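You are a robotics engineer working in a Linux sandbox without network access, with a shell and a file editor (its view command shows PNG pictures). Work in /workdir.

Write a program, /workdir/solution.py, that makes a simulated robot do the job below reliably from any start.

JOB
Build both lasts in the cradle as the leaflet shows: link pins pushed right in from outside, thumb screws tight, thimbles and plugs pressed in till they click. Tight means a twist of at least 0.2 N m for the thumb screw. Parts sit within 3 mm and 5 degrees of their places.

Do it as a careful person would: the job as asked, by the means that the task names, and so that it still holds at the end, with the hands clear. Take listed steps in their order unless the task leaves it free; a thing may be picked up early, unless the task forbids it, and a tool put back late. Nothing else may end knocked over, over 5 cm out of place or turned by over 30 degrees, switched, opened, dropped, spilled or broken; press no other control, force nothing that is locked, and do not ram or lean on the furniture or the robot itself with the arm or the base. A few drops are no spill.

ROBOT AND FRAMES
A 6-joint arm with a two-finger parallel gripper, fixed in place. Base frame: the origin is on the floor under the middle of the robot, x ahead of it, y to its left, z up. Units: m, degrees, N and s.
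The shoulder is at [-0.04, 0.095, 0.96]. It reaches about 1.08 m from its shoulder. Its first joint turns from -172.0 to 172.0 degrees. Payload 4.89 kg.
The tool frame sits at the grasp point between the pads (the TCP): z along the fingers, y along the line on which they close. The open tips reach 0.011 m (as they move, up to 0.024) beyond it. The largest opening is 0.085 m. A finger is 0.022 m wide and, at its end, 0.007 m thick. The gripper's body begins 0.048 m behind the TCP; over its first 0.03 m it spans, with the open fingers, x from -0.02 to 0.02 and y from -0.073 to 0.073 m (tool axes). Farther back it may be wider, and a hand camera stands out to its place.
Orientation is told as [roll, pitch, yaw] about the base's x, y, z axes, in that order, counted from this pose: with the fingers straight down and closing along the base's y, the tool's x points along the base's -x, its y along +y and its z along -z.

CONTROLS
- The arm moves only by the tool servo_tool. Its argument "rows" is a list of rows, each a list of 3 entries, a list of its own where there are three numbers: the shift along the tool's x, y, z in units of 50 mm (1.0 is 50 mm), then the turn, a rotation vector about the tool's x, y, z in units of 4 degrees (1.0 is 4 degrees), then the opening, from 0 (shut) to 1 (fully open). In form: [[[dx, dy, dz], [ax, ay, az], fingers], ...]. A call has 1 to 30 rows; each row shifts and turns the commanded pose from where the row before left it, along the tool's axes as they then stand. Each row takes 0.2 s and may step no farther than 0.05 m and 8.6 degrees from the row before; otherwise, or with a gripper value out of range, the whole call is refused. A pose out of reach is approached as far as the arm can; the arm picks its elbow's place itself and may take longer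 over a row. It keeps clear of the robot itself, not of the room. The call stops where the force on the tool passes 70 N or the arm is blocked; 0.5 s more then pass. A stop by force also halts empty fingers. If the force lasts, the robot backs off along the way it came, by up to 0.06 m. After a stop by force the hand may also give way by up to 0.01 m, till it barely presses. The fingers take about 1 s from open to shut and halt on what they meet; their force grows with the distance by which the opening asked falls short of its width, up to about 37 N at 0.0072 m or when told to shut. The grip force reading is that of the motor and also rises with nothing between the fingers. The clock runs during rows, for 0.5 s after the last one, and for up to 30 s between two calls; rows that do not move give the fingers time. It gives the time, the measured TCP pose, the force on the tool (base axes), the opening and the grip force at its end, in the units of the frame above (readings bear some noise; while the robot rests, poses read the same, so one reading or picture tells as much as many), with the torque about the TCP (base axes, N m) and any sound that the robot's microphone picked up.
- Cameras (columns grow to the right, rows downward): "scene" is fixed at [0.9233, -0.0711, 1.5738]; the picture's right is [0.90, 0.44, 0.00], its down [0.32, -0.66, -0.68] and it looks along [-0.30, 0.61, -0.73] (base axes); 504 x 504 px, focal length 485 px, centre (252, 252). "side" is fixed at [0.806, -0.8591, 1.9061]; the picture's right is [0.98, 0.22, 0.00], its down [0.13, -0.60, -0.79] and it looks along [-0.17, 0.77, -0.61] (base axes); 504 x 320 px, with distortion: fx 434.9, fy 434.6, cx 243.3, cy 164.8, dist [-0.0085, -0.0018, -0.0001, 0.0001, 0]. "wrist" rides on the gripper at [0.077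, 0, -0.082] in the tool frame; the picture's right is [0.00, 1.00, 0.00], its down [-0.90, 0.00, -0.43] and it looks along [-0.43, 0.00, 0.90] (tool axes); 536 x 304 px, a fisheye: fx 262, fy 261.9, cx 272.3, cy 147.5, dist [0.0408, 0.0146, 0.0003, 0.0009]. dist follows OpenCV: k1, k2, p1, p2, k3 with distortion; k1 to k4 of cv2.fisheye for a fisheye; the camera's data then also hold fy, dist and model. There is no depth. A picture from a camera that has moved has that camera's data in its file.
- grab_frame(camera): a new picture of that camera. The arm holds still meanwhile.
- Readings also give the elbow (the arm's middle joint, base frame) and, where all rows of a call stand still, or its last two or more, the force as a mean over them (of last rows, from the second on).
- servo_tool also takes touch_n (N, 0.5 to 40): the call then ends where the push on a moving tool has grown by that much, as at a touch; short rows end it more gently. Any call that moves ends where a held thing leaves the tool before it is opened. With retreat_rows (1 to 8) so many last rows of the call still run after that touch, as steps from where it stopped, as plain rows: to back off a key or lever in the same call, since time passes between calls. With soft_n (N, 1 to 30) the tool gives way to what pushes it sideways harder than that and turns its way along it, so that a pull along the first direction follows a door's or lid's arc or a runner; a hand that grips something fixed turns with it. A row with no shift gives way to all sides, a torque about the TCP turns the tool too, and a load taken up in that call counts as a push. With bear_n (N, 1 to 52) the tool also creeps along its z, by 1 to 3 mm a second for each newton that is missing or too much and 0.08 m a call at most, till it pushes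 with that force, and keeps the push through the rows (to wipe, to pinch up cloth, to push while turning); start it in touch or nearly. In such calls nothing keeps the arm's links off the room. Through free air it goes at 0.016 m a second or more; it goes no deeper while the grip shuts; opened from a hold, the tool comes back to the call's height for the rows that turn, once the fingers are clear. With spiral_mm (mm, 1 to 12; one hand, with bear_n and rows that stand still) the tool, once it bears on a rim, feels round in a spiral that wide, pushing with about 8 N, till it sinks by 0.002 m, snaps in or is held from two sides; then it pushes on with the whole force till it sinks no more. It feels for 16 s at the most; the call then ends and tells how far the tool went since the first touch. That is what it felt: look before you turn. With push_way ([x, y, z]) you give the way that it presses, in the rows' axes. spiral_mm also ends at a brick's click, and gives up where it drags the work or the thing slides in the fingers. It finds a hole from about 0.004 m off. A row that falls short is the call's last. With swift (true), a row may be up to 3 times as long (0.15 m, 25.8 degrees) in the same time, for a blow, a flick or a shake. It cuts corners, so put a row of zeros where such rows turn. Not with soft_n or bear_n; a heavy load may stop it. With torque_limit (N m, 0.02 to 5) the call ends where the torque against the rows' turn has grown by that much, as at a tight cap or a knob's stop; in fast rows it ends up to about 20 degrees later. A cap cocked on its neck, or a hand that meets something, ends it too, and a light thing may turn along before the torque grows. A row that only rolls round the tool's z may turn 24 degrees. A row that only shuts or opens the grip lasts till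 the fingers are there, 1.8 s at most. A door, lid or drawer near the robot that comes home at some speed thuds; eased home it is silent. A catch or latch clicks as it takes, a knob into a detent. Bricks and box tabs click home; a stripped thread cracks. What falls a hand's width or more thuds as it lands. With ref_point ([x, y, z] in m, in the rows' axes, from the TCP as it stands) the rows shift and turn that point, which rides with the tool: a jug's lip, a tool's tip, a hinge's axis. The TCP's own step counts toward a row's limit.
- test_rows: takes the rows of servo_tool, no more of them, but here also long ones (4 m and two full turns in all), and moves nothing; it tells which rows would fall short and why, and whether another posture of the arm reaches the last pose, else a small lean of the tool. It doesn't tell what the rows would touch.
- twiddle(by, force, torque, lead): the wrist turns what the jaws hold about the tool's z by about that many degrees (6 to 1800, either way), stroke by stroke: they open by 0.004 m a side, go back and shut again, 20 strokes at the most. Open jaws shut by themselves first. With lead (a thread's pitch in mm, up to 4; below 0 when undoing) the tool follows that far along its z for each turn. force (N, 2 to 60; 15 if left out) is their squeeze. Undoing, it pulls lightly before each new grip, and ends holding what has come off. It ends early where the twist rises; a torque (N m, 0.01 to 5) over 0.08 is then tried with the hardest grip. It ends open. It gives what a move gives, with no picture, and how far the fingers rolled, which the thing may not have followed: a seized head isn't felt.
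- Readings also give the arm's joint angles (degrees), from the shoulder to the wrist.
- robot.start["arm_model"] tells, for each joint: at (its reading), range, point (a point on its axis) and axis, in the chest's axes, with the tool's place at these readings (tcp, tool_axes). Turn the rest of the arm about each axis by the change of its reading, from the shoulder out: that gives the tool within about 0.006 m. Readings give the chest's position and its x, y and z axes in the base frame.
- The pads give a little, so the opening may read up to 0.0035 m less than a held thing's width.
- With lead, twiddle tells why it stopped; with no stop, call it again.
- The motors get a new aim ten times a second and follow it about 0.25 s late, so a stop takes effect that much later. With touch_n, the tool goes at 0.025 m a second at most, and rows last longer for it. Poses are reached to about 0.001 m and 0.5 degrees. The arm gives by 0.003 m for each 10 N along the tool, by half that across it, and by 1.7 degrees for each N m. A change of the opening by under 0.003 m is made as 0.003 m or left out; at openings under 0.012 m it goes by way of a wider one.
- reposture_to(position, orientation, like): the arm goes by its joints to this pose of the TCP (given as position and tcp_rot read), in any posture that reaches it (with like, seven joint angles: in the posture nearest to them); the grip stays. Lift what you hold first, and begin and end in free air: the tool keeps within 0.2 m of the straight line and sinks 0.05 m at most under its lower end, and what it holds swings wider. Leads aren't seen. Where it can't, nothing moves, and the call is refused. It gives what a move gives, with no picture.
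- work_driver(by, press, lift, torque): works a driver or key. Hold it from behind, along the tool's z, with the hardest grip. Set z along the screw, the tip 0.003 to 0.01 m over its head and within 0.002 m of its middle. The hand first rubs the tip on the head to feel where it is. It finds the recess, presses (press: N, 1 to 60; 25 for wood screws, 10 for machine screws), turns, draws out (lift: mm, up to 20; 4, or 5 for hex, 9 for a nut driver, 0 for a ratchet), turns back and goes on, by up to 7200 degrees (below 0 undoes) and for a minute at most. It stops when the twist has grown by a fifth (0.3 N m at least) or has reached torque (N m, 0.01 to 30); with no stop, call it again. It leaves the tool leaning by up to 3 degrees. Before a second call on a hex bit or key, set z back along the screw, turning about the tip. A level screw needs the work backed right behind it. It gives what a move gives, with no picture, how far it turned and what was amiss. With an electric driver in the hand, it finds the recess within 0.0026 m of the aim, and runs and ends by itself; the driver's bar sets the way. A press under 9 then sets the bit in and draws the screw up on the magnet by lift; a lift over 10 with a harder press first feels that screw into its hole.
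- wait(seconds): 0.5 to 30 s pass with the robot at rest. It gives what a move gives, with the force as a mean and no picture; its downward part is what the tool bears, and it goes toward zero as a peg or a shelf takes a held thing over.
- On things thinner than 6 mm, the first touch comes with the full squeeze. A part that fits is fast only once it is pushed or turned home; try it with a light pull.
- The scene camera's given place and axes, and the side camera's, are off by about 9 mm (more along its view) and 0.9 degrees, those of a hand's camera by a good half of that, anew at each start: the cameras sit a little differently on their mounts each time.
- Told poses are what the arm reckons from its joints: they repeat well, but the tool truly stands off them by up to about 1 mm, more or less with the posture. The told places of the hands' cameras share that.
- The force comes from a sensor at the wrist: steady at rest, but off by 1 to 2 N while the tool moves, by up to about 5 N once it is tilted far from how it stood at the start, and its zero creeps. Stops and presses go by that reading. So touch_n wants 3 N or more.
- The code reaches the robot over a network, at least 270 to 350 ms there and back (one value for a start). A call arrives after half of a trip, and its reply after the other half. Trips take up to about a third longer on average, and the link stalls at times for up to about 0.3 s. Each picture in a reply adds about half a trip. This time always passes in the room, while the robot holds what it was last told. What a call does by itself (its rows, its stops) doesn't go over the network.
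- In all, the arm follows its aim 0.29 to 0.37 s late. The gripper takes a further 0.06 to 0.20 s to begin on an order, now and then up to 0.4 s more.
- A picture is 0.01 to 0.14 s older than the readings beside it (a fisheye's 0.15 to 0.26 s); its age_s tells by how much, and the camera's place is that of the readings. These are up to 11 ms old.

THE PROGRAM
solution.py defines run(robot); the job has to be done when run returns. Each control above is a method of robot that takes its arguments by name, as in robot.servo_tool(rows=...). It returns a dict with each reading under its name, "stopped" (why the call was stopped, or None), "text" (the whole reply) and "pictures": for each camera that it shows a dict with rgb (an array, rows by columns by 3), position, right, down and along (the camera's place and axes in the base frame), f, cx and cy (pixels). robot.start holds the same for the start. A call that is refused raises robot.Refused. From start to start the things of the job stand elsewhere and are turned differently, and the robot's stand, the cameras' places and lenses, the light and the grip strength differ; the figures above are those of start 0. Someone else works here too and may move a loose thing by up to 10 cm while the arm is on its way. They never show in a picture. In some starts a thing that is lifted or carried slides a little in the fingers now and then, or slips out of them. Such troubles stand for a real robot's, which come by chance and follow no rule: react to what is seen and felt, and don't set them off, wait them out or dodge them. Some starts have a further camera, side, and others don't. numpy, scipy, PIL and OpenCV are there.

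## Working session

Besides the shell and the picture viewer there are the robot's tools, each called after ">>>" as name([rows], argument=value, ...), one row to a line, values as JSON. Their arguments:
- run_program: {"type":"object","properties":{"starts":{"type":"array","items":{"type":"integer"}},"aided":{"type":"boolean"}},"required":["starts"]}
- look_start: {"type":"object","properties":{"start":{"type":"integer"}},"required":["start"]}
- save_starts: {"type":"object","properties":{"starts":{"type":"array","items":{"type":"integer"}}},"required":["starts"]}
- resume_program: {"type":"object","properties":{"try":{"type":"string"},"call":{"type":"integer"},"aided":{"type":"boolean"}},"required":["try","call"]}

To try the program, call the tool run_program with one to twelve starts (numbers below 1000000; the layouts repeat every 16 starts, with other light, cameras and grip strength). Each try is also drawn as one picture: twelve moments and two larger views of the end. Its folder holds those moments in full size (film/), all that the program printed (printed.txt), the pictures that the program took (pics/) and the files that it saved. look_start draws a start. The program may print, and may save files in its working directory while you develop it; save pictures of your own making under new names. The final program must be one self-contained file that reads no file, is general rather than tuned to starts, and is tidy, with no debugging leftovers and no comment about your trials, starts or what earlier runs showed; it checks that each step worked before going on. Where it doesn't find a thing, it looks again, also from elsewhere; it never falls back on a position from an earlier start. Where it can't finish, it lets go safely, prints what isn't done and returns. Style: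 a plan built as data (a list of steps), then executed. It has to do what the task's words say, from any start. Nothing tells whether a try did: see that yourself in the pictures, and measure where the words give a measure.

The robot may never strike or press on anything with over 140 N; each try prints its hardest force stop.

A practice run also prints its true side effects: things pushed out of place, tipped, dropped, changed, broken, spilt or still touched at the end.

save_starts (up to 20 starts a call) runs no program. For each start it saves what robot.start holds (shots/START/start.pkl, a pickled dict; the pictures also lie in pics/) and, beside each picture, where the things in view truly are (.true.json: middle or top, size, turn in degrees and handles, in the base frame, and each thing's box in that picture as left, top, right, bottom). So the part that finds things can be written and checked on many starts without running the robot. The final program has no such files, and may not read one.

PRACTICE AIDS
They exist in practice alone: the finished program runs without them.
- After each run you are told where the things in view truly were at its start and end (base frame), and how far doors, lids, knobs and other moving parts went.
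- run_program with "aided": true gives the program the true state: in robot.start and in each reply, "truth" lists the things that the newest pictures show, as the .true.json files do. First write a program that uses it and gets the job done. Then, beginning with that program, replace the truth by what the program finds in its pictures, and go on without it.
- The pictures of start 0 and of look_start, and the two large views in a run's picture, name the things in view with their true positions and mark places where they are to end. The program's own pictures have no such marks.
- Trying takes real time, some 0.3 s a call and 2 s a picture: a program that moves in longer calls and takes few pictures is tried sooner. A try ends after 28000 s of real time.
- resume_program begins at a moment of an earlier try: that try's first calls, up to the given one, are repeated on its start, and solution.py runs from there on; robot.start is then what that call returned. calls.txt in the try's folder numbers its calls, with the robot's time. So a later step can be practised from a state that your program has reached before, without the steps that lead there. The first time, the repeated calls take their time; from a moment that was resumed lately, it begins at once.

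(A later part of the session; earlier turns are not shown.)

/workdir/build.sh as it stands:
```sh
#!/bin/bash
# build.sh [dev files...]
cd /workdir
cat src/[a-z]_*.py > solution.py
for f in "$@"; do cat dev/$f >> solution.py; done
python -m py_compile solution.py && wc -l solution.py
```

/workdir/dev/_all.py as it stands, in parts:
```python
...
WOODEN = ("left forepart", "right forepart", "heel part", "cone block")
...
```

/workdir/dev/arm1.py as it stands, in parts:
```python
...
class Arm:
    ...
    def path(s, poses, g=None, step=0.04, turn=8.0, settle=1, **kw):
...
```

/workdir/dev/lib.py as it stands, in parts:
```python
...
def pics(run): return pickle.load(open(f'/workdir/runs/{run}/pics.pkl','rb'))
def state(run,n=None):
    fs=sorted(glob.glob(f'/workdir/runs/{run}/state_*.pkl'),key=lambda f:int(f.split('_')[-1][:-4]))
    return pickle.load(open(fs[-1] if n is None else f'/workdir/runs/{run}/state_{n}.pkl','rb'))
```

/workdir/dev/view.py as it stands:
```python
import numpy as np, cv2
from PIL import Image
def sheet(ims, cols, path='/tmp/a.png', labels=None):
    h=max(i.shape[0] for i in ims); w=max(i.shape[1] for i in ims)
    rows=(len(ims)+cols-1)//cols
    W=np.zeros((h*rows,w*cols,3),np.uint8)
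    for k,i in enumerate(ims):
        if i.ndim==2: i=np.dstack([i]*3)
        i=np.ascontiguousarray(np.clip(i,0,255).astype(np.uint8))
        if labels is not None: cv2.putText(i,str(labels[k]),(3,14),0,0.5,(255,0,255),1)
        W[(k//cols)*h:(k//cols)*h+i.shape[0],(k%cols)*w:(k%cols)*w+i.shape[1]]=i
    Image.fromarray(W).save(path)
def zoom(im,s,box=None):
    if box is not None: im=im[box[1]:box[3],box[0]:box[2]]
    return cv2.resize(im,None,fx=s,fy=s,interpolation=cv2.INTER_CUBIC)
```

```bash
cd /workdir && cat src/c_vision.py | sed -n 1,260p
```

```text
# ---------------------------------------------------------------- pictures

class View:
    """A picture with its camera. mount is the camera's true frame in its told one."""

    def __init__(self, picture, white=(1, 1, 1), mount=np.eye(4), tool=None):
        axes = np.array([picture["right"], picture["down"], picture["along"]], float).T
        self.told = frame(picture["position"])
        self.told[:3, :3] = Rotation.from_matrix(axes).as_matrix()
        self.T, self.tool = self.told @ mount, tool
        self.focal = np.array([picture["f"], picture.get("fy", picture["f"])])
        self.centre = np.array([picture["cx"], picture["cy"]])
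        self.fisheye = picture.get("model") == "fisheye"
        self.dist = np.r_[picture.get("dist", []), np.zeros(5)]
        self.rgb = (picture["rgb"] / np.asarray(white, float)).astype(np.float32)
        self.hidden, self.blockers = np.zeros(self.rgb.shape[:2], np.uint8), []

    def pixels(self, Q):
        """Where points given in the camera's frame show."""
        r = np.hypot(Q[..., 0], Q[..., 1]) + 1e-12
        t, k = np.arctan2(r, Q[..., 2]), self.dist
        t = t if self.fisheye else np.tan(np.minimum(t, 1.2))
        s = t * t
        bent = t * (1 + s * (k[0] + s * (k[1] + (s * (k[2] + s * k[3]) if self.fisheye else 0))))
        return Q[..., :2] * (bent / r)[..., None] * self.focal + self.centre

    def project(self, points):
        return self.pixels(apply(inv(self.T), points))

    def shows(self, uv, margin=4):
        size = np.array(self.hidden.shape[::-1])
        at = np.clip(np.round(uv), 0, size - 1).astype(int)
        return ((uv >= margin) & (uv < size - margin)).all(-1) & (self.hidden[at[..., 1], at[..., 0]] == 0)

    def sample(self, uv):
        flat = np.atleast_3d(uv.T).T.astype(np.float32)
        found = cv2.remap(self.rgb, flat, None, cv2.INTER_CUBIC, borderMode=cv2.BORDER_REPLICATE)
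        return found.reshape(uv.shape[:-1] + (3,))

    def without(self, bodies):
        """The view, less what the convex hulls of these sets of points cover."""
        twin = copy.copy(self)
        twin.hidden = self.hidden.copy()
        for points in bodies:
            cv2.fillConvexPoly(twin.hidden, cv2.convexHull(np.round(self.project(points)).astype(np.int32)), 1)
        return twin

    def behind(self, things):
        """The view, less what these things stand in front of."""
        twin = copy.copy(self)
        twin.blockers = [(thing.shape, inv(thing.T) @ self.T) for thing in things]
        return twin

    def sees(self, Q):
        """Whether the way to points given in the camera's frame is free."""
        free = np.ones(len(Q), bool)
        for shape, camera in self.blockers:
            free &= shape.hit(camera[:3, 3], Q @ camera[:3, :3].T) > 0.995
        return free

    def faces(self, point):
        """Whether a point shows."""
        return self.shows(self.project([point]))[0] and self.sees(apply(inv(self.T), [point]))[0]

    def silhouette(self, shape, T):
        rings = np.round(16 * self.project(apply(T, shape.corners))).astype(np.int32).reshape(-1, shape.ring, 2)
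        mask = np.zeros_like(self.hidden)
        for k in range(len(rings) - 1):
            cv2.fillConvexPoly(mask, cv2.convexHull(rings[k:k + 2].reshape(-1, 2)), 1, shift=4)
        return mask

    def close_up(self, point, cell, half):
        """The part of the view round a point, as a plain camera that is aimed at it would show it."""
        twin, way = copy.copy(self), point - self.T[:3, 3]
        right = unit(np.cross(self.T[:3, 1], way))
        twin.T = frame(self.T[:3, 3])
        twin.T[:3, :3] = np.array([right, np.cross(unit(way), right), unit(way)]).T
        twin.fisheye, twin.dist, twin.focal, twin.centre = False, np.zeros(5), norm(way) / cell, half
        gx, gy = np.meshgrid(*[np.arange(-half, half + 1) * cell] * 2)
        uv = self.project(apply(twin.T, np.dstack([gx, gy, np.full(gx.shape, norm(way))])))
        twin.rgb, twin.hidden = self.sample(uv), np.uint8(~self.shows(uv, 1))
        return twin

    def unmasked(self):
        twin = copy.copy(self)
        twin.hidden = np.zeros_like(self.hidden)
        return twin


def has_colour(rgb, colour):
    weights, least = colour
    return rgb @ np.float32(weights) > least * (rgb.max(-1) + 10)


SLOPE = np.float32([[1, 2, 2, 1.5, 0, -1.5, -2, -2, -1]])


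@dataclass
class Edges:
    """Points of a shape and the edges found for them in one view."""
    points: np.ndarray
    found: np.ndarray
    across: np.ndarray
    sought: int


def find_edges(view, seen, curve, colour, reach):
    """Looks across a curve of a shape, up to reach pixels, for where its colour ends."""
    points, along, out = curve
    uv, ahead, aside = (view.pixels(apply(seen, points + 0.1 * MM * way)) for way in (0, along, out))
    along = unit(ahead - uv)
    across = along[:, ::-1] * (1, -1)
    across *= np.sign(((aside - uv) * across).sum(1))[:, None]
    shown = view.shows(uv) & view.shows(uv + 3 * across) & view.shows(uv - 3 * across) & view.sees(apply(seen, points))
    points, uv, along, across = points[shown], uv[shown], along[shown], across[shown]
    if not len(points):
        return Edges(points, uv, across, 0)
    steps = np.arange(-reach - 3, reach + 3.1, 0.5)
    line = uv[:, None] + steps[:, None] * across[:, None]
    rgb = sum(view.sample(line + k * along[:, None]) for k in (-1, 0, 1)) / 3
    if colour is STEEL:
        drop = np.linalg.norm(cv2.filter2D(np.log(np.abs(rgb) + 12), -1, SLOPE), axis=-1)
        fits = drop[:, 6:-6] > 0.5
    else:
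        value = rgb @ np.float32(colour[0])
        drop, inner, outer = cv2.filter2D(value, -1, SLOPE), value[:, :-12], value[:, 12:]
        fits = inner > 0.65 * outer if colour[1] is None else has_colour(rgb[:, :-12], colour) & (outer < 0.4 * inner)
    merit = np.where(fits, drop[:, 6:-6], 0) * np.exp(-0.5 * (steps[6:-6] / reach) ** 2)
    rows, i = np.arange(len(uv)), merit.argmax(1) + 6
    good = merit[rows, i - 6] > 0
    for _ in range(3):
        i = np.clip(i + (drop[rows, i + 1] > drop[rows, i]) - (drop[rows, i - 1] > drop[rows, i]), 2, len(steps) - 3)
    a, b, c = drop[rows, i - 1], drop[rows, i], drop[rows, i + 1]
    good &= (b >= a) & (b >= c)
    at = steps[i] + 0.25 * (a - c) / np.minimum(a - 2 * b + c, -1e-6)
    return Edges(points[good], (uv + at[:, None] * across)[good], across[good], len(uv))


@dataclass
class Fit:
    values: np.ndarray
    support: float  # the share of the points sought that lie on an edge
    count: int      # and their number
    T: np.ndarray = None
    merit: float = 0.0


def fit(sights, spread, reach):
    """Finds the values at which shapes lie best on the edges in the pictures.

    sights(values) lists (view, shape, the shape's frame in the camera's); the values are
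    expected within spread of zero, and the edges within reach pixels.
    """
    spread = np.asarray(spread, float)
    values, free = np.zeros(len(spread)), np.flatnonzero(spread)
    reaches = [reach]
    while reaches[-1] > 2:
        reaches.append(max(2, int(reaches[-1] * 0.65)))
    for reach in reaches + [2]:
        edges = []
        for k, (view, shape, seen) in enumerate(sights(values)):
            eye = inv(seen)[:3, 3]
            edges.append((k, 0.1, find_edges(view, seen, shape.outline(eye), shape.colour, reach)))
            edges.append((k, 0.28, find_edges(view, seen, shape.rims(eye), HOLE, min(reach, 4))))

        def misses(v):
            now = sights(v)
            return np.concatenate([((now[k][0].pixels(apply(now[k][2], e.points)) - e.found) * e.across).sum(1) - shrink
                                   for k, shrink, e in edges])

        miss = misses(values)
        slopes = np.stack([(misses(values + 0.01 * step) - miss) / 0.01 for step in np.eye(len(values))[free]], 1)
        change, prior = np.zeros(len(free)), np.diag(spread[free] ** -2.0)
        for _ in range(6):
            weights = 0.5 / (1 + ((miss + slopes @ change) / (0.25 * reach)) ** 2)
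            normal = (slopes.T * weights) @ slopes + prior
            change = -np.linalg.solve(normal, (slopes.T * weights) @ miss + prior @ values[free])
        values[free] += change
    count = int((np.abs(miss + slopes @ change) < 1.2).sum())
    return Fit(values, count / max(sum(e.sought for _, _, e in edges), 1), count)


ON_BENCH = (30, 30, 0, 0, 0, 20)


def locate(shape, T, views, spread=ON_BENCH, reach=10, axes=None):
    """Refines the frame T of a shape.

    spread tells how far it may shift and turn about its middle, in its own axes or in the given ones.
    """
    about = T.copy() if axes is None else axes.copy()
    about[:3, 3] = apply(T, shape.middle)
    back, cameras = inv(about) @ T, [inv(view.T) for view in views]

    def sights(v):
        now = about @ nudge(v) @ back
        return [(view, shape, camera @ now) for view, camera in zip(views, cameras)]

    result = fit(sights, spread, reach)
    result.T = about @ nudge(result.values) @ back
    return result


class Chart:
    """A grid over the bench, seen from above."""
    CELL = 0.005

    def __init__(self, T, half_x, half_y):
        self.T = T
        self.x, self.y = np.meshgrid(np.arange(-half_x, half_x, self.CELL), np.arange(-half_y, half_y, self.CELL))

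    def points(self, z):
        return apply(self.T, np.dstack([self.x, self.y, z + np.zeros(self.x.shape)]))

    def cells(self, points):
        """The rows and columns over which points lie."""
        at = np.round((apply(inv(self.T), points)[..., 1::-1] - (self.y[0, 0], self.x[0, 0])) / self.CELL).astype(int)
        return tuple(np.moveaxis(np.clip(at, 0, np.array(self.x.shape) - 1), -1, 0))

    def look(self, view, z):
        """The colours that a view shows at height z, and where it shows any."""
        uv = view.project(self.points(z))
        return view.sample(uv), view.shows(uv, 1)

    def stencil(self, outline, yaw, size):
        mask = np.zeros((size, size), np.uint8)
        corners = apply(frame(yaw=yaw), outline)[:, :2] / self.CELL + size // 2
        cv2.fillConvexPoly(mask, cv2.convexHull(np.round(corners * 16).astype(np.int32)), 1, shift=4)
        return mask

    def search(self, layers, yaws, count, apart, rim_weight):
        """The best places for outlines on maps, as (score, frame); layers lists (map, outline)."""
        size = 2 * int(max(np.abs(outline).max() for _, outline in layers) * 1.45 / self.CELL) + 9
        scores = []
        for yaw in yaws:
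            total, area = 0, 0
            for chart, outline in layers:
                inside = self.stencil(outline, yaw, size)
                rim = cv2.dilate(inside, np.ones((7, 7))) - cv2.dilate(inside, np.ones((3, 3)))
                kernel = np.float32(inside - rim * rim_weight * inside.sum() / rim.sum())
                total += cv2.filter2D(np.float32(chart), -1, kernel, borderType=cv2.BORDER_CONSTANT)
                area += inside.sum()
            scores.append(total / area)
        scores, found = np.array(scores), []
        for _ in range(count):
            k, j, i = np.unravel_index(scores.argmax(), scores.shape)
            found.append((scores[k, j, i], self.T @ frame((self.x[j, i], self.y[j, i], 0), yaws[k])))
            near = np.hypot(self.x - self.x[j, i], self.y - self.y[j, i]) < apart
            scores[np.abs(wrap(yaws - yaws[k])) < 50] -= 9 * near
        return found


def cradle_candidates(view):
    """Places within reach where a view shows a dark plate of the cradle's size on a light bench."""
    chart = Chart(frame((0, 0, BENCH_Z + CRADLE_Z * MM)), 1.15, 1.15)
    rgb, shown = chart.look(view, 0)
    grey, level = rgb.mean(-1), np.percentile(view.rgb.mean(-1), 75)
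    plain = rgb.max(-1) - rgb.min(-1) < 0.16 * level
    dark = plain & (grey < 0.58 * level) & (grey > 0.15 * level)
    light = grey > 0.72 * level
```

```bash
cd /workdir && cat dev/spy.py dev/trace.py; cat dev/slides.py; ls runs/030_start38 | head -30; ls runs/030_start38/pics | head -8
```

```text
# ---------------------------------------------------------------- DEV HARNESS
import pickle, time, traceback
np.set_printoptions(precision=2, suppress=True, linewidth=200)
_log = None
def log(*a):
    global _log
    if _log is None: _log = open('log.txt', 'w')
    print(*a, file=_log, flush=True)
class Spy:
    def __init__(s, robot, first=0, verbose=True):
        s.r = robot; s.start = robot.start; s.Refused = robot.Refused; s.n = first; s.pics = []; s.verbose = verbose; s.truth = robot.start.get('truth'); s.tag = ''
        s.last = robot.start
    def __getattr__(s, name):
        f = getattr(s.r, name)
        def call(**kw):
            rep = f(**kw); s.n += 1
            if rep.get('truth'): s.truth = rep['truth']
            if name == 'grab_frame':
                d = dict(rep['pictures'][kw['camera']]); d.update(n=s.n, camera=kw['camera'], tag=s.tag, truth=rep.get('truth'), tcp=s.last['position'], tcp_rot=s.last['tcp_rot'], opening=s.last['opening'])
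                s.pics.append(d)
                if s.verbose: log(f'   [{s.n}] picture {len(s.pics)-1}')
            elif name != 'test_rows':
                s.last = rep
                if s.verbose:
                    opts = {k: (np.round(v, 2).tolist() if not isinstance(v, bool) else v) for k, v in kw.items() if k != 'rows'}
                    extra = ' / '.join(l for l in rep['text'].splitlines() if l and l.split(':')[0] not in ('time_s','position','tcp_rot','force','moment','opening','grip_force','joint angles','elbow','chest position','chest axes',"joints allow a turn about the tool's z of"))
                    log(f"   [{s.n}] {rep['time_s']:.0f}s {name[:5]} {len(kw.get('rows', []))} {opts or ''} p={np.round(np.array(rep['position'])*1000,1).tolist()} r={rep['tcp_rot']} F={rep['force']} M={rep['moment']} o={rep['opening']*1000:.1f} g={rep['grip_force']} {extra}")
            return rep
        return call
    def save(s):
        pickle.dump(s.pics, open('pics.pkl', 'wb'))
# ---- tracing
import sys
NAMES = {'thimble':'steel thimble','plug':'size plug'}
CUR = {}
def _kind(shape): return next((k for k, s in SHAPES.items() if s is shape), '?')
def _truth_of(kind, middle):
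    c = [t for t in (CUR['spy'].truth or []) if t['name'] == NAMES.get(kind, kind)]
    return min(c, key=lambda t: norm(np.array(t['centre'])-middle)) if c else None
def _c(p): return (apply(inv(CUR['b'].cradle), p)*1000).round().astype(int).tolist()
def _err(kind, T):
    m = apply(T, SHAPES[kind].middle); t = _truth_of(kind, m)
    return '' if t is None else 'err %s %.1f tilt %s' % (((m-t['centre']) @ T[:3,:3]*1000).round(1), wrap(heading(T)-t['yaw']), t['tilt'])
_locate = locate
def locate(shape, T, views, *a, **k):
    r = _locate(shape, T, views, *a, **k)
    who = sys._getframe(1).f_code.co_name
    if who not in ('search', '<listcomp>', 'fit_lying'):
        log(f"  fit {who} {_kind(shape)} v={r.values.round(1)} s={r.support:.2f} n={r.count} at {offset(CUR['b'].cradle, r.T)[[0,1,5]].round(1)} {_err(_kind(shape), r.T)}")
    return r
_fit_lying = fit_lying
def fit_lying(kind, *a, **k):
    rs = _fit_lying(kind, *a, **k); CUR['fits'] = rs
    return rs
_guesses = guesses
def guesses(kind, point, views, things, turns):
    t0 = time.process_time(); rs = _guesses(kind, point, views, things, turns); r = sorted(rs, key=lambda p: -p[0])
    log(f"  guess {kind} near {_c(point)} views {len(views)} best {r[0][0]:.2f} at {_c(apply(r[0][1], SHAPES[kind].middle))} {time.process_time()-t0:.0f}s")
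    return rs
_look = Hand.look
def look(self):
    v = _look(self); b = CUR['b']; d = CUR['spy'].pics[-1]
    d['who'] = sys._getframe(1).f_code.co_name
    if b.held:
        d['held'] = b.held.kind; d['in_hand'] = b.in_hand
        m = apply(b.load, b.held.shape.middle); t = _truth_of(b.held.kind, m)
        if t: 
            e = (t['centre']-m) @ self.pose[:3,:3]*1000
            log(f"  HELD {b.held.kind} [{CUR['spy'].n}] truth-belief in tool {e.round(1)} tilt {t['tilt']}" + (' SLID' if norm(e) > 2.5 else ''))
    return v
Hand.look = look
def _wrap(cls, name, before=None, after=None):
    f = getattr(cls, name)
    def g(self, *a, **k):
        if before: before(self, *a, **k)
        r = f(self, *a, **k)
        if after: after(self, *a, **k)
        return r
    g.__name__ = name
    setattr(cls, name, g)
def _lined(self, T, way):
    tip = np.array(HANDLING[self.held.kind].tip)*MM
    log('  lined', offset(T @ frame(tip), self.load @ frame(tip)).round(1))
_wrap(Handler, 'line_up', after=_lined)
_wrap(Handler, 'let_go', before=lambda s, T: log('  letgo', s.held.kind, offset(T, s.load).round(1), 'at', _c(apply(T, s.held.shape.middle))))
_wrap(Handler, 'take', before=lambda s, t, g: log(f"  TAKE {t.kind} at {_c(t.middle)} w={g.width} cost={g.cost:.0f} lean={angle((t.T@g.T)[:3,2],-Z):.0f} {_err(t.kind, t.T)}"))
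_wrap(Finder, 'survey', before=lambda s: log('  SURVEY', CUR['spy'].n, dict(s.missing()) if s.loose('tray') else ''))
_wrap(Handler, 'make_room', before=lambda s, t, g: log('  MAKE ROOM', t.kind))
_examine = Finder.examine
CASES = []
def examine(self, kind, point, things, hints=()):
    n = CUR['spy'].n; r = _examine(self, kind, point, things, hints)
    q = r or next(iter(CUR.pop('fits', [])), None)
    if q: log(f"  LYING {kind} {'' if r else 'NO '}s={q.support:.2f} n={q.count} at {_c(apply(q.T, SHAPES[kind].middle))} z-axis {q.T[:3,2].round(2)} {_err(kind, q.T)}")
    CASES.append(dict(kind=kind, point=point, things=[(t.kind, t.T.copy()) for t in things], hints=list(hints), first=n, last=CUR['spy'].n, T=r and r.T, truth=CUR['spy'].truth))
    pickle.dump(CASES, open('cases.pkl', 'wb'))
    return r
Finder.examine = examine
_Trouble_init = Trouble.__init__
def _init(self, *a): log('TROUBLE', f"[{CUR['spy'].n}]", *a); _Trouble_init(self, *a)
Trouble.__init__ = _init
def snap(b, index):
    ix = lambda t: b.things.index(t) if t in b.things else None
    things = [{k: (('ref', ix(v)) if isinstance(v, Thing) else v) for k, v in vars(t).items()} for t in b.things]
    own = {k: (('ref', ix(v)) if isinstance(v, Thing) else vars(v) if isinstance(v, Grip) else v) for k, v in vars(b).items() if k not in ('hand', 'things')}
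    hand = {k: v for k, v in vars(b.hand).items() if k in ('white', 'mount', 'aim', 'asked', 'clicks')}
    pickle.dump(dict(index=index, things=things, own=own, hand=hand, white=b.hand.white, mount=b.hand.mount, cradle=b.cradle), open(f"state_{CUR['spy'].n}.pkl", 'wb'))
def restore(b, path):
    s = pickle.load(open(path, 'rb'))
    b.things = [Thing(d['kind'], d['T']) for d in s['things']]
    de = lambda v: b.things[v[1]] if isinstance(v, tuple) and len(v) == 2 and isinstance(v[0], str) and v[0] == 'ref' else v
    for t, d in zip(b.things, s['things']):
        vars(t).update({k: de(v) for k, v in d.items()})
        if t.in_tray is not None: t.in_tray = [U for k, U in IN_TRAY + TRAY_FITTINGS if np.allclose(U, t.in_tray)][0]
    vars(b).update({k: de(v) for k, v in s['own'].items()}); vars(b.hand).update(s['hand'])
    b.misses = []
    if b.grip: b.grip = Grip(**b.grip)
    return s['index']
def report(b):
    for t in CUR['spy'].truth or []:
        p = apply(inv(b.cradle), t['centre'])*1000
        if abs(p[0]) < 150 and abs(p[1]) < 130: log('  TRUTH', t['name'], p.round(1), 'yaw', round(wrap(t['yaw']-heading(b.cradle))), 'tilt', t['tilt'])
def run(robot):
    first = RESUME[1] if RESUME else 0
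    spy = Spy(robot, first); b = Builder(Hand(spy)); CUR.update(spy=spy, b=b)
    plan = make_plan(); start = restore(b, f'/workdir/runs/{RESUME[0]}/state_{first}.pkl') if RESUME else 0
    try:
        if BEFORE: BEFORE(b)
        for i, (text, actions) in list(enumerate(plan))[start:STOP]:
            log(f"== STEP {i} [{spy.n}] {text}"); snap(b, i); spy.save(); CUR['step'] = i
            if not carry_out(b, actions):
                print('NOT DONE', text); log('== GAVE UP'); break
        b.free_hand()
        if AFTER: AFTER(b)
        if b.cradle is not None and STOP is None:
            b.look_from(vantage(apply(b.cradle, (0, 0, 0.03)), 0.28, heading(b.cradle), 15)); log('== END'); report(b)
    except Exception: log(traceback.format_exc()); print(traceback.format_exc()[-400:])
    finally: spy.save()
RESUME = STOP = AFTER = BEFORE = None
# aided: follow slides by truth, and log them
_note = Hand.note
def note(self, reply):
    _note(self, reply); b = CUR.get('b')
    if b is None or not b.held or not reply.get('truth'): return
    m = apply(b.load, b.held.shape.middle); t = _truth_of(b.held.kind, m)
    if t:
        e = (t['centre']-m) @ self.pose[:3,:3]*1000
        if norm(e) > 2.2: log(f"  OFF {b.held.kind} [{CUR['spy'].n}] in tool {e.round(1)} tilt {t['tilt']} yaw {wrap(t['yaw']-heading(b.load)):.0f} z {t['foot_top_z']} o={self.opening*1000:.1f}")
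Hand.note = note
_watch = Handler.watch_load
def watch_load(self, view):
    _watch(self, view)
    if self.held.kind not in WOODEN_PARTS:
        m = apply(self.load, self.held.shape.middle); t = _truth_of(self.held.kind, m)
        if t and 1.8 < norm(t['centre']-m)*1000 < 15:
            log('  CHEAT', self.held.kind); self.in_hand = inv(self.hand.pose) @ shifted(self.load, t['centre']-m)
Handler.watch_load = watch_load
calls.txt
film
film.png
log.txt
pics
pics.pkl
printed.txt
solution.py
state_0.pkl
state_14.pkl
state_145.pkl
state_166.pkl
state_187.pkl
state_206.pkl
state_227.pkl
state_24.pkl
state_247.pkl
state_268.pkl
state_285.pkl
state_303.pkl
state_323.pkl
state_341.pkl
state_356.pkl
state_37.pkl
state_375.pkl
state_392.pkl
state_409.pkl
state_448.pkl
state_50.pkl
state_75.pkl
000_scene.json
000_scene.png
000_side.json
000_side.png
000_wrist.json
000_wrist.png
003_wrist.json
003_wrist.png
```

```bash
cd /workdir && cat src/c_vision.py | sed -n 260,440p; cat dev/t66.py; ls runs | sed 's/_start.*//' | sort | uniq -c | tail -32 | tr '\n' ' '; nproc; head -20 dev/t65.py
```

```text
    light = grey > 0.72 * level
    radius = np.hypot(chart.x, chart.y)
    marks = shown * (radius > 0.3) * (radius < 1.12) * (1.0 * dark - 1.0 * light)
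    found = chart.search([(marks, SHAPES["cradle"].corners)], np.arange(-90.0, 90, 5), 3, 0.15, 1.0)
    toes_away = [(score, T if T[:3, 0] @ T[:3, 3] > 0 else T @ frame(yaw=180)) for score, T in found]
    return [(score, T) for score, T in toes_away if score > 0.7]


def bench_white(view, cradle):
    """The tint of the bench in a strip round the cradle."""
    chart = Chart(cradle, 0.19, 0.17)
    rgb, shown = chart.look(view, -CRADLE_Z * MM)
    rgb = rgb[shown & ((abs(chart.x) > 0.165) | (abs(chart.y) > 0.145))]
    tint = np.median(rgb[rgb.min(1) > np.median(rgb.min(1))], 0)
    return tint / tint.mean()


def calibrate(views, cradle):
    """Fits the hand camera's mount and the cradle's frame together to views of the cradle and the open fingers."""
    tool = np.mean([inv(view.told) @ view.tool for view in views], 0)
    bare = [view.unmasked() for view in views]

    def sights(v):
        back, plate = inv(nudge(v[:6])), cradle @ nudge(v[6:])
        return ([(view, SHAPES["cradle"], back @ inv(view.told) @ plate) for view in views]
                + [(view, shape, back @ tool @ T) for view in bare for shape, T in OPEN_PADS])

    result = fit(sights, (8, 8, 10, 1.5, 1.5, 1.5, 20, 20, 1.5, 0.3, 0.3, 5), 16)
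    result.T = cradle @ nudge(result.values[6:] * (1, 1, 1, 0, 0, 1))
    return result


def coloured_share(shape, T, views):
    """How much of a shape at T the views show in its colour."""
    points = apply(T, shape.middle + 0.85 * (shape.skin[::5] - shape.middle))
    hits = []
    for view in views:
        uv = view.project(points)
        hits += list(has_colour(view.sample(uv), shape.colour)[view.shows(uv)])
    return np.mean(hits) if hits else 0.0


def overlap(shape, T, other, U):
    """The share of a shape's surface that lies over another's ground plan."""
    plan = cv2.convexHull(np.float32(apply(U, other.corners)[:, :2] / MM))
    points = apply(T, shape.skin[::9])[:, :2] / MM
    return np.mean([cv2.pointPolygonTest(plan, tuple(p), False) > 0 for p in points])


def search(kind, views, chart, count):
    """The likeliest places of a shape that stands on the bench, as fits, the best first."""
    shape = SHAPES[kind]
    top, layers = shape.corners[:, 2].max(), []
    for z in top * np.array([0.9] if kind == "tray" else [0.15, 0.45, 0.75]):
        looks = [chart.look(view, z) for view in views]
        seen = sum(shown for _, shown in looks)
        coloured = sum(shown & has_colour(rgb, shape.colour) for rgb, shown in looks)
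        layers.append(((coloured / (seen + 0.1)) ** 3, shape.skin[shape.skin[:, 2] > z] - shape.middle * (1, 1, 0)))
    yaws = np.arange(0.0, 90 if kind == "tray" else 360, 7.5)
    fits = []
    for score, T in chart.search(layers, yaws, count, 0.04, 0.4):
        if score > 0.15:
            result = locate(shape, T @ frame(-shape.middle * (1, 1, 0)), views, reach=7)
            result.merit = coloured_share(shape, result.T, views)
            fits.append(result)
    return sorted(fits, key=lambda f: -f.support * f.merit)


# ---------------------------------------------------------------- things that have fallen

def contours(image, faint):
    """For each pixel, how clear an edge it lies on, as a vector at twice the edge's angle."""
    image = cv2.GaussianBlur(image, (0, 0), 0.7)
    gx, gy = (np.atleast_3d(cv2.Sobel(image, -1, *order, scale=0.125)) for order in ((1, 0), (0, 1)))
    xx, yy, xy = (gx * gx).sum(-1), (gy * gy).sum(-1), (gx * gy).sum(-1)
    return np.dstack([xx - yy, 2 * xy]) / (xx + yy + faint ** 2)[..., None]


def unexplained(view, colour, things):
    """What the known things do not account for in a view: two maps of edges, and one of a colour."""
    edges, tint = contours(np.log(np.abs(view.rgb) + 12), 0.06), np.zeros(view.hidden.shape)
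    if colour is STEEL:
        edges[has_colour(cv2.blur(view.rgb, (2, 2)), GREEN)] = 0
    else:
        tint += 2 * has_colour(view.rgb, colour) - 1
    for thing in things:
        mask = view.silhouette(thing.shape, thing.T)
        wide, core = (grow(mask, np.ones((3, 3))) > 0 for grow in (cv2.dilate, cv2.erode))
        alike = (thing.kind in WOODEN) == (colour is GREEN) and thing.kind not in FLAT
        edges[wide if alike else wide & ~core] *= 0.3
        if thing.kind not in FLAT:
            tint[wide & (alike | (tint < 0))] = 0
    return np.float32(np.dstack([edges, tint]) * (cv2.dilate(view.hidden, np.ones((5, 5))) == 0)[..., None])


def oddness(points, views, colour, things):
    """How much of what the known things do not account for the views show at a grid of points."""
    total, seen = 0, 0
    for view in views:
        signs, uv = unexplained(view, colour, things), view.project(points)
        odd = signs[..., 0] ** 2 + signs[..., 1] ** 2 if colour is STEEL else np.maximum(signs[..., 2], 0)
        weight = view.shows(uv) / np.linalg.norm(points - view.T[:3, 3], axis=-1) ** 2
        total += weight * cv2.remap(cv2.blur(odd, (3, 3)), np.float32(uv), None, cv2.INTER_LINEAR)
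        seen += weight
    return total / (seen + 1)


def attitudes(kind):
    """Turns of a shape, evenly spread, that differ in its looks."""
    if kind in ROUND:
        axis, count, rolls = ROUND[kind], 450, [0]
    elif kind in WOODEN:
        axis, count, rolls = Z, 110, range(0, 360, 20)
    else:
        axis, count, rolls = Y, 240, range(0, 180, 12)
    ways = [frame(yaw=137.508 * k, pitch=math.degrees(math.acos(1 - (2 * k + 1) / count)))
            for k in range(count // 2 if axis is Y else count)]
    return [way @ frame(yaw=roll) @ spin(90 * np.cross(axis, Z)) for way in ways for roll in rolls]


def guesses(kind, point, views, things, turns):
    """For each turn of a shape its likeliest frame near a point, as (score, frame)."""
    shape = SHAPES[kind]
    cell, half = max(shape.radius / 20, 0.9 * MM), 22
    slack = int(max(0.8 * shape.radius, 0.022) / cell)
    shifts = np.mgrid[(slice(-slack, slack + 1),) * 3].reshape(3, -1).T * cell
    shifts = shifts[np.linalg.norm(shifts, axis=1) < slack * cell]
    sights = []
    for view in views:
        wide = view.close_up(point, cell, half + slack + 3)
        column, row = np.round(wide.project(point + shifts) - half).astype(int).T
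        signs = unexplained(wide, shape.colour, things)
        sights.append((view.close_up(point, cell, half), signs, row * (2 * slack + 7) + column))
    found = []
    for turn in turns:
        T, scores = frame(point) @ turn @ frame(-shape.middle), 0
        for small, signs, at in sights:
            mask = np.float32(small.silhouette(shape, T))
            rim = contours(mask, 0.2)
            pattern = np.dstack([rim / np.hypot(*rim.T).sum(), mask / mask.sum()])
            scores = scores + cv2.matchTemplate(signs, pattern, cv2.TM_CCORR).ravel()[at] / len(sights)
        scores[shifts[:, 2] + apply(T, shape.corners)[:, 2].min() < BENCH_Z - 3 * cell] = -1
        found.append((scores.max(), shifted(T, shifts[scores.argmax()])))
    return found


def settled(shape, T, levels):
    """T, laid on the side of the shape that is down and on one of some levels; None if it is not nearly so."""
    sides = ConvexHull(shape.corners - shape.middle).equations
    down, middle = sides[:, :3] @ T[:3, :3].T, apply(T, shape.middle)
    if angle(down, -Z).min() > 12:
        return None
    k = (-sides[:, 3] + (angle(down, -Z) > 12)).argmin()
    k = (-sides[:, 3] + (angle(down, down[k]) > 6)).argmin()
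    rise = min(np.asarray(levels) - sides[k, 3] - middle[2], key=abs)
    if abs(rise) > 6 * MM:
        return None
    return frame(middle + rise * Z) @ spin(angle(down[k], -Z) * unit(np.cross(Z, down[k]))) @ frame(-middle) @ T


def fit_lying(kind, frames, views, levels):
    """The fits that start from some frames, free or laid on a level, the best first."""
    shape, reach = SHAPES[kind], 10 if kind in WOODEN else 4
    if kind == "link plate":
        frames = frames + [T @ mm(z=-44, roll=180) for T in frames]
    free = [locate(shape, T, views, (5, 5, 5, 10, 10, 10), reach) for T in frames]
    rests = [settled(shape, result.T, levels) for result in free]
    flat = [locate(shape, T, views, (5, 5, 0, 0, 0, 10), reach, np.eye(4)) for T in rests if T is not None]
    if kind == "link pin":  # too thin to tell its slope by its outline
        free = [result for result, T in zip(free, rests)
                if T is None or np.abs(apply(T, shape.corners) - apply(result.T, shape.corners))[:, 2].max() > 4.5 * MM]
    for fits, credit in ((free, 1), (flat, 1.25)):
        for result in fits:
            result.merit = credit * result.count * result.support ** 2
    return sorted(free + flat, key=lambda result: -result.merit)


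# end states against the true cradle; screw stops; clicks
exec(open('lib.py').read())
import os,sys
R=frame(yaw=45); E=[]
for d in sorted(glob.glob(f'../runs/{sys.argv[1]}_*')):
    run=os.path.basename(d); s=state(run); P=pics(run); c=apply(inv(R),s['cradle'][:3,3])*1e3; c=np.round((c[:2]-(32,25))/50)*50+(32,25); out=''
    for t in P[-1]['truth']:
        p=apply(inv(R),t['centre'])[:2]*1e3-c; sd=np.sign(p[1])
        n={'left forepart':(47.5,59),'right forepart':(47.5,59),'heel part':(-75,60),'cone block':(-14,60),'link plate':(-27.5,60),'steel thimble':(-88.3,60),'size plug':(77.1,56.9),'thumb screw':(18.2,60)}.get(t['name'])
        if n: e=p-(n[0],sd*n[1]); E.append((t['name'][-5:],*e)); out+=f" {norm(e):.1f}"
    L=open(d+'/log.txt').read()
    print(run[4:],out,'| torque',len(re.findall('torque asked for',L)),'clicks',len(re.findall('heard:.*(snap|click)',L)),set(re.findall(r'heard: ([^/\n]*)',L))-{'a click','a snap'})
for k in sorted({e[0] for e in E}): a=np.array([e[1:] for e in E if e[0]==k]); print(k,a.mean(0),a.std(0),np.abs(a).max(0))
      1 002       1 003       1 004       1 005       1 006       1 007       8 008       2 009       2 010       1 011       1 012       1 013       1 014       1 015       1 016       6 017      12 018       1 019       4 020       1 021       2 022       4 023       5 024       2 025       3 026       1 027       3 028       8 029      12 030 2
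exec(open('lib.py').read())
import os
data=[]
for d in sorted(glob.glob('../runs/029_*'))[1:]:
    run=os.path.basename(d); S=[pickle.load(open(f,'rb'))|{'n':int(f.split('_')[-1][:-4])} for f in glob.glob(d+'/state_*.pkl')]; S.sort(key=lambda s:s['n'])
    for p in pics(run):
        if p['who']!='look_at_last' or not p['truth']: continue
        later=[s for s in S if s['n']>p['n']]; s=later[0] if later else S[-1]; step=[q for q in S if q['n']<=p['n']][-1]['index']
        if step<6: continue
        v=mkview(p,s['white'],s['mount']); side=1 if apply(inv(s['cradle']),p['tcp'])[1]>0 else -1
        th=[Thing(t['kind'],t['T'],built=t['built'],side=t['side']) for t in s['things']]
        v=v.without([t.corners for t in th if t.built and t.kind not in ('heel part',*FOREPART.values())])
        h=[t for t in th if t.kind=='heel part' and t.side==side][0]
        tr=min((t for t in p['truth'] if t['name']=='heel part'),key=lambda t:norm(h.middle-t['centre']))
        data.append((0 if step<12 else 1 if step<20 else 2,v,h.T,tr))
print(len(data))
marks=[slot(-29.3), hole((THIMBLE_X, 0, 95), 7.2), hole((-PIN_X, 24.4, PIN_Z), 3.4, Y), hole((-PIN_X, -24.4, PIN_Z), 3.4, -Y)]
for dx in ((0,0,0),(-1,-1,-.5),(-1.5,-1.5,-1),(0,0,-1.5),(-1,-1.5,-2)):
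    H_=np.array(HEEL_PART,float); H_[:3,0]+=dx; sh=Shape(loft(H_.tolist()),GREEN,marks); E={0:[],1:[],2:[]}
    for st,v,T,tr in data[::2]:
```

```bash
cd /workdir/dev && cat lib.py && cat > t67.py <<'EOF'
# watch_load strategies, offline
exec(open('lib.py').read())
import os,sys
cases=[]
for d in sorted(glob.glob('../runs/02[3-9]_*')+glob.glob('../runs/030_*')):
    run=os.path.basename(d)
    if not os.path.exists(d+'/pics.pkl'): continue
    try: s=state(run); P=pics(run)
    except Exception as e: continue
    last=None
    for p in P:
        if p.get('who')=='take': last=p
        elif p.get('who')=='build_in' and p.get('held') in WOODEN and last is not None and last.get('held')==p['held'] and p['truth']:
            cases.append((run,s['white'],s['mount'],last,p)); last=None
print(len(cases))
pickle.dump(cases,open('/tmp/watch_cases.pkl','wb'))
EOF
cd /workdir && ./build.sh && cd dev && python t67.py
```

```text
import glob as _g
exec(compile(''.join(open(f).read() for f in sorted(_g.glob('/workdir/src/[a-z]_*.py'))),'/workdir/dev/_all.py','exec'))
open('/workdir/dev/_all.py','w').write(''.join(open(f).read() for f in sorted(_g.glob('/workdir/src/[a-z]_*.py'))))
import pickle, time, glob
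from view import *
np.set_printoptions(precision=2,suppress=True,linewidth=200)
def draw(view,items,k=3,box=None,gain=1.0):
    im=np.ascontiguousarray(np.clip(zoom(view.rgb*gain,k),0,255).astype(np.uint8))
    for shape,T in items:
        eye=apply(inv(T),view.T[:3,3])
        for c,col in ((shape.outline(eye),(255,0,0)),(shape.rims(eye),(255,255,0))):
            if len(c[0]):
                uv=view.project(apply(T,c[0]))
                for p,ok in zip(uv,view.shows(uv)): cv2.circle(im,tuple(np.round((p+.5)*k-.5).astype(int)),1,col if ok else (0,0,255),-1)
    return im if box is None else im[int(box[1]*k):int(box[3]*k),int(box[0]*k):int(box[2]*k)]
def mkview(d, white=(1,1,1), mount=np.eye(4), margin=1.5):
    r=d['tcp_rot']; T=frame(d['tcp'],r[2],r[1],r[0])@FINGERS_DOWN; v=View({**d,'position':apply(T,CAMERA_AT)},white,mount); v.tool=T
    if margin is None: return v
    v=v.without(apply(v.tool,box(*r)) for r in finger_boxes(d["opening"])+(-1.5,1.5))
    return v
def pose_of(kind,T): return np.r_[apply(T,SHAPES[kind].middle)*1000,heading(T)]
def pics(run): return pickle.load(open(f'/workdir/runs/{run}/pics.pkl','rb'))
def state(run,n=None):
    fs=sorted(glob.glob(f'/workdir/runs/{run}/state_*.pkl'),key=lambda f:int(f.split('_')[-1][:-4]))
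    return pickle.load(open(fs[-1] if n is None else f'/workdir/runs/{run}/state_{n}.pkl','rb'))
1887 solution.py
192
```

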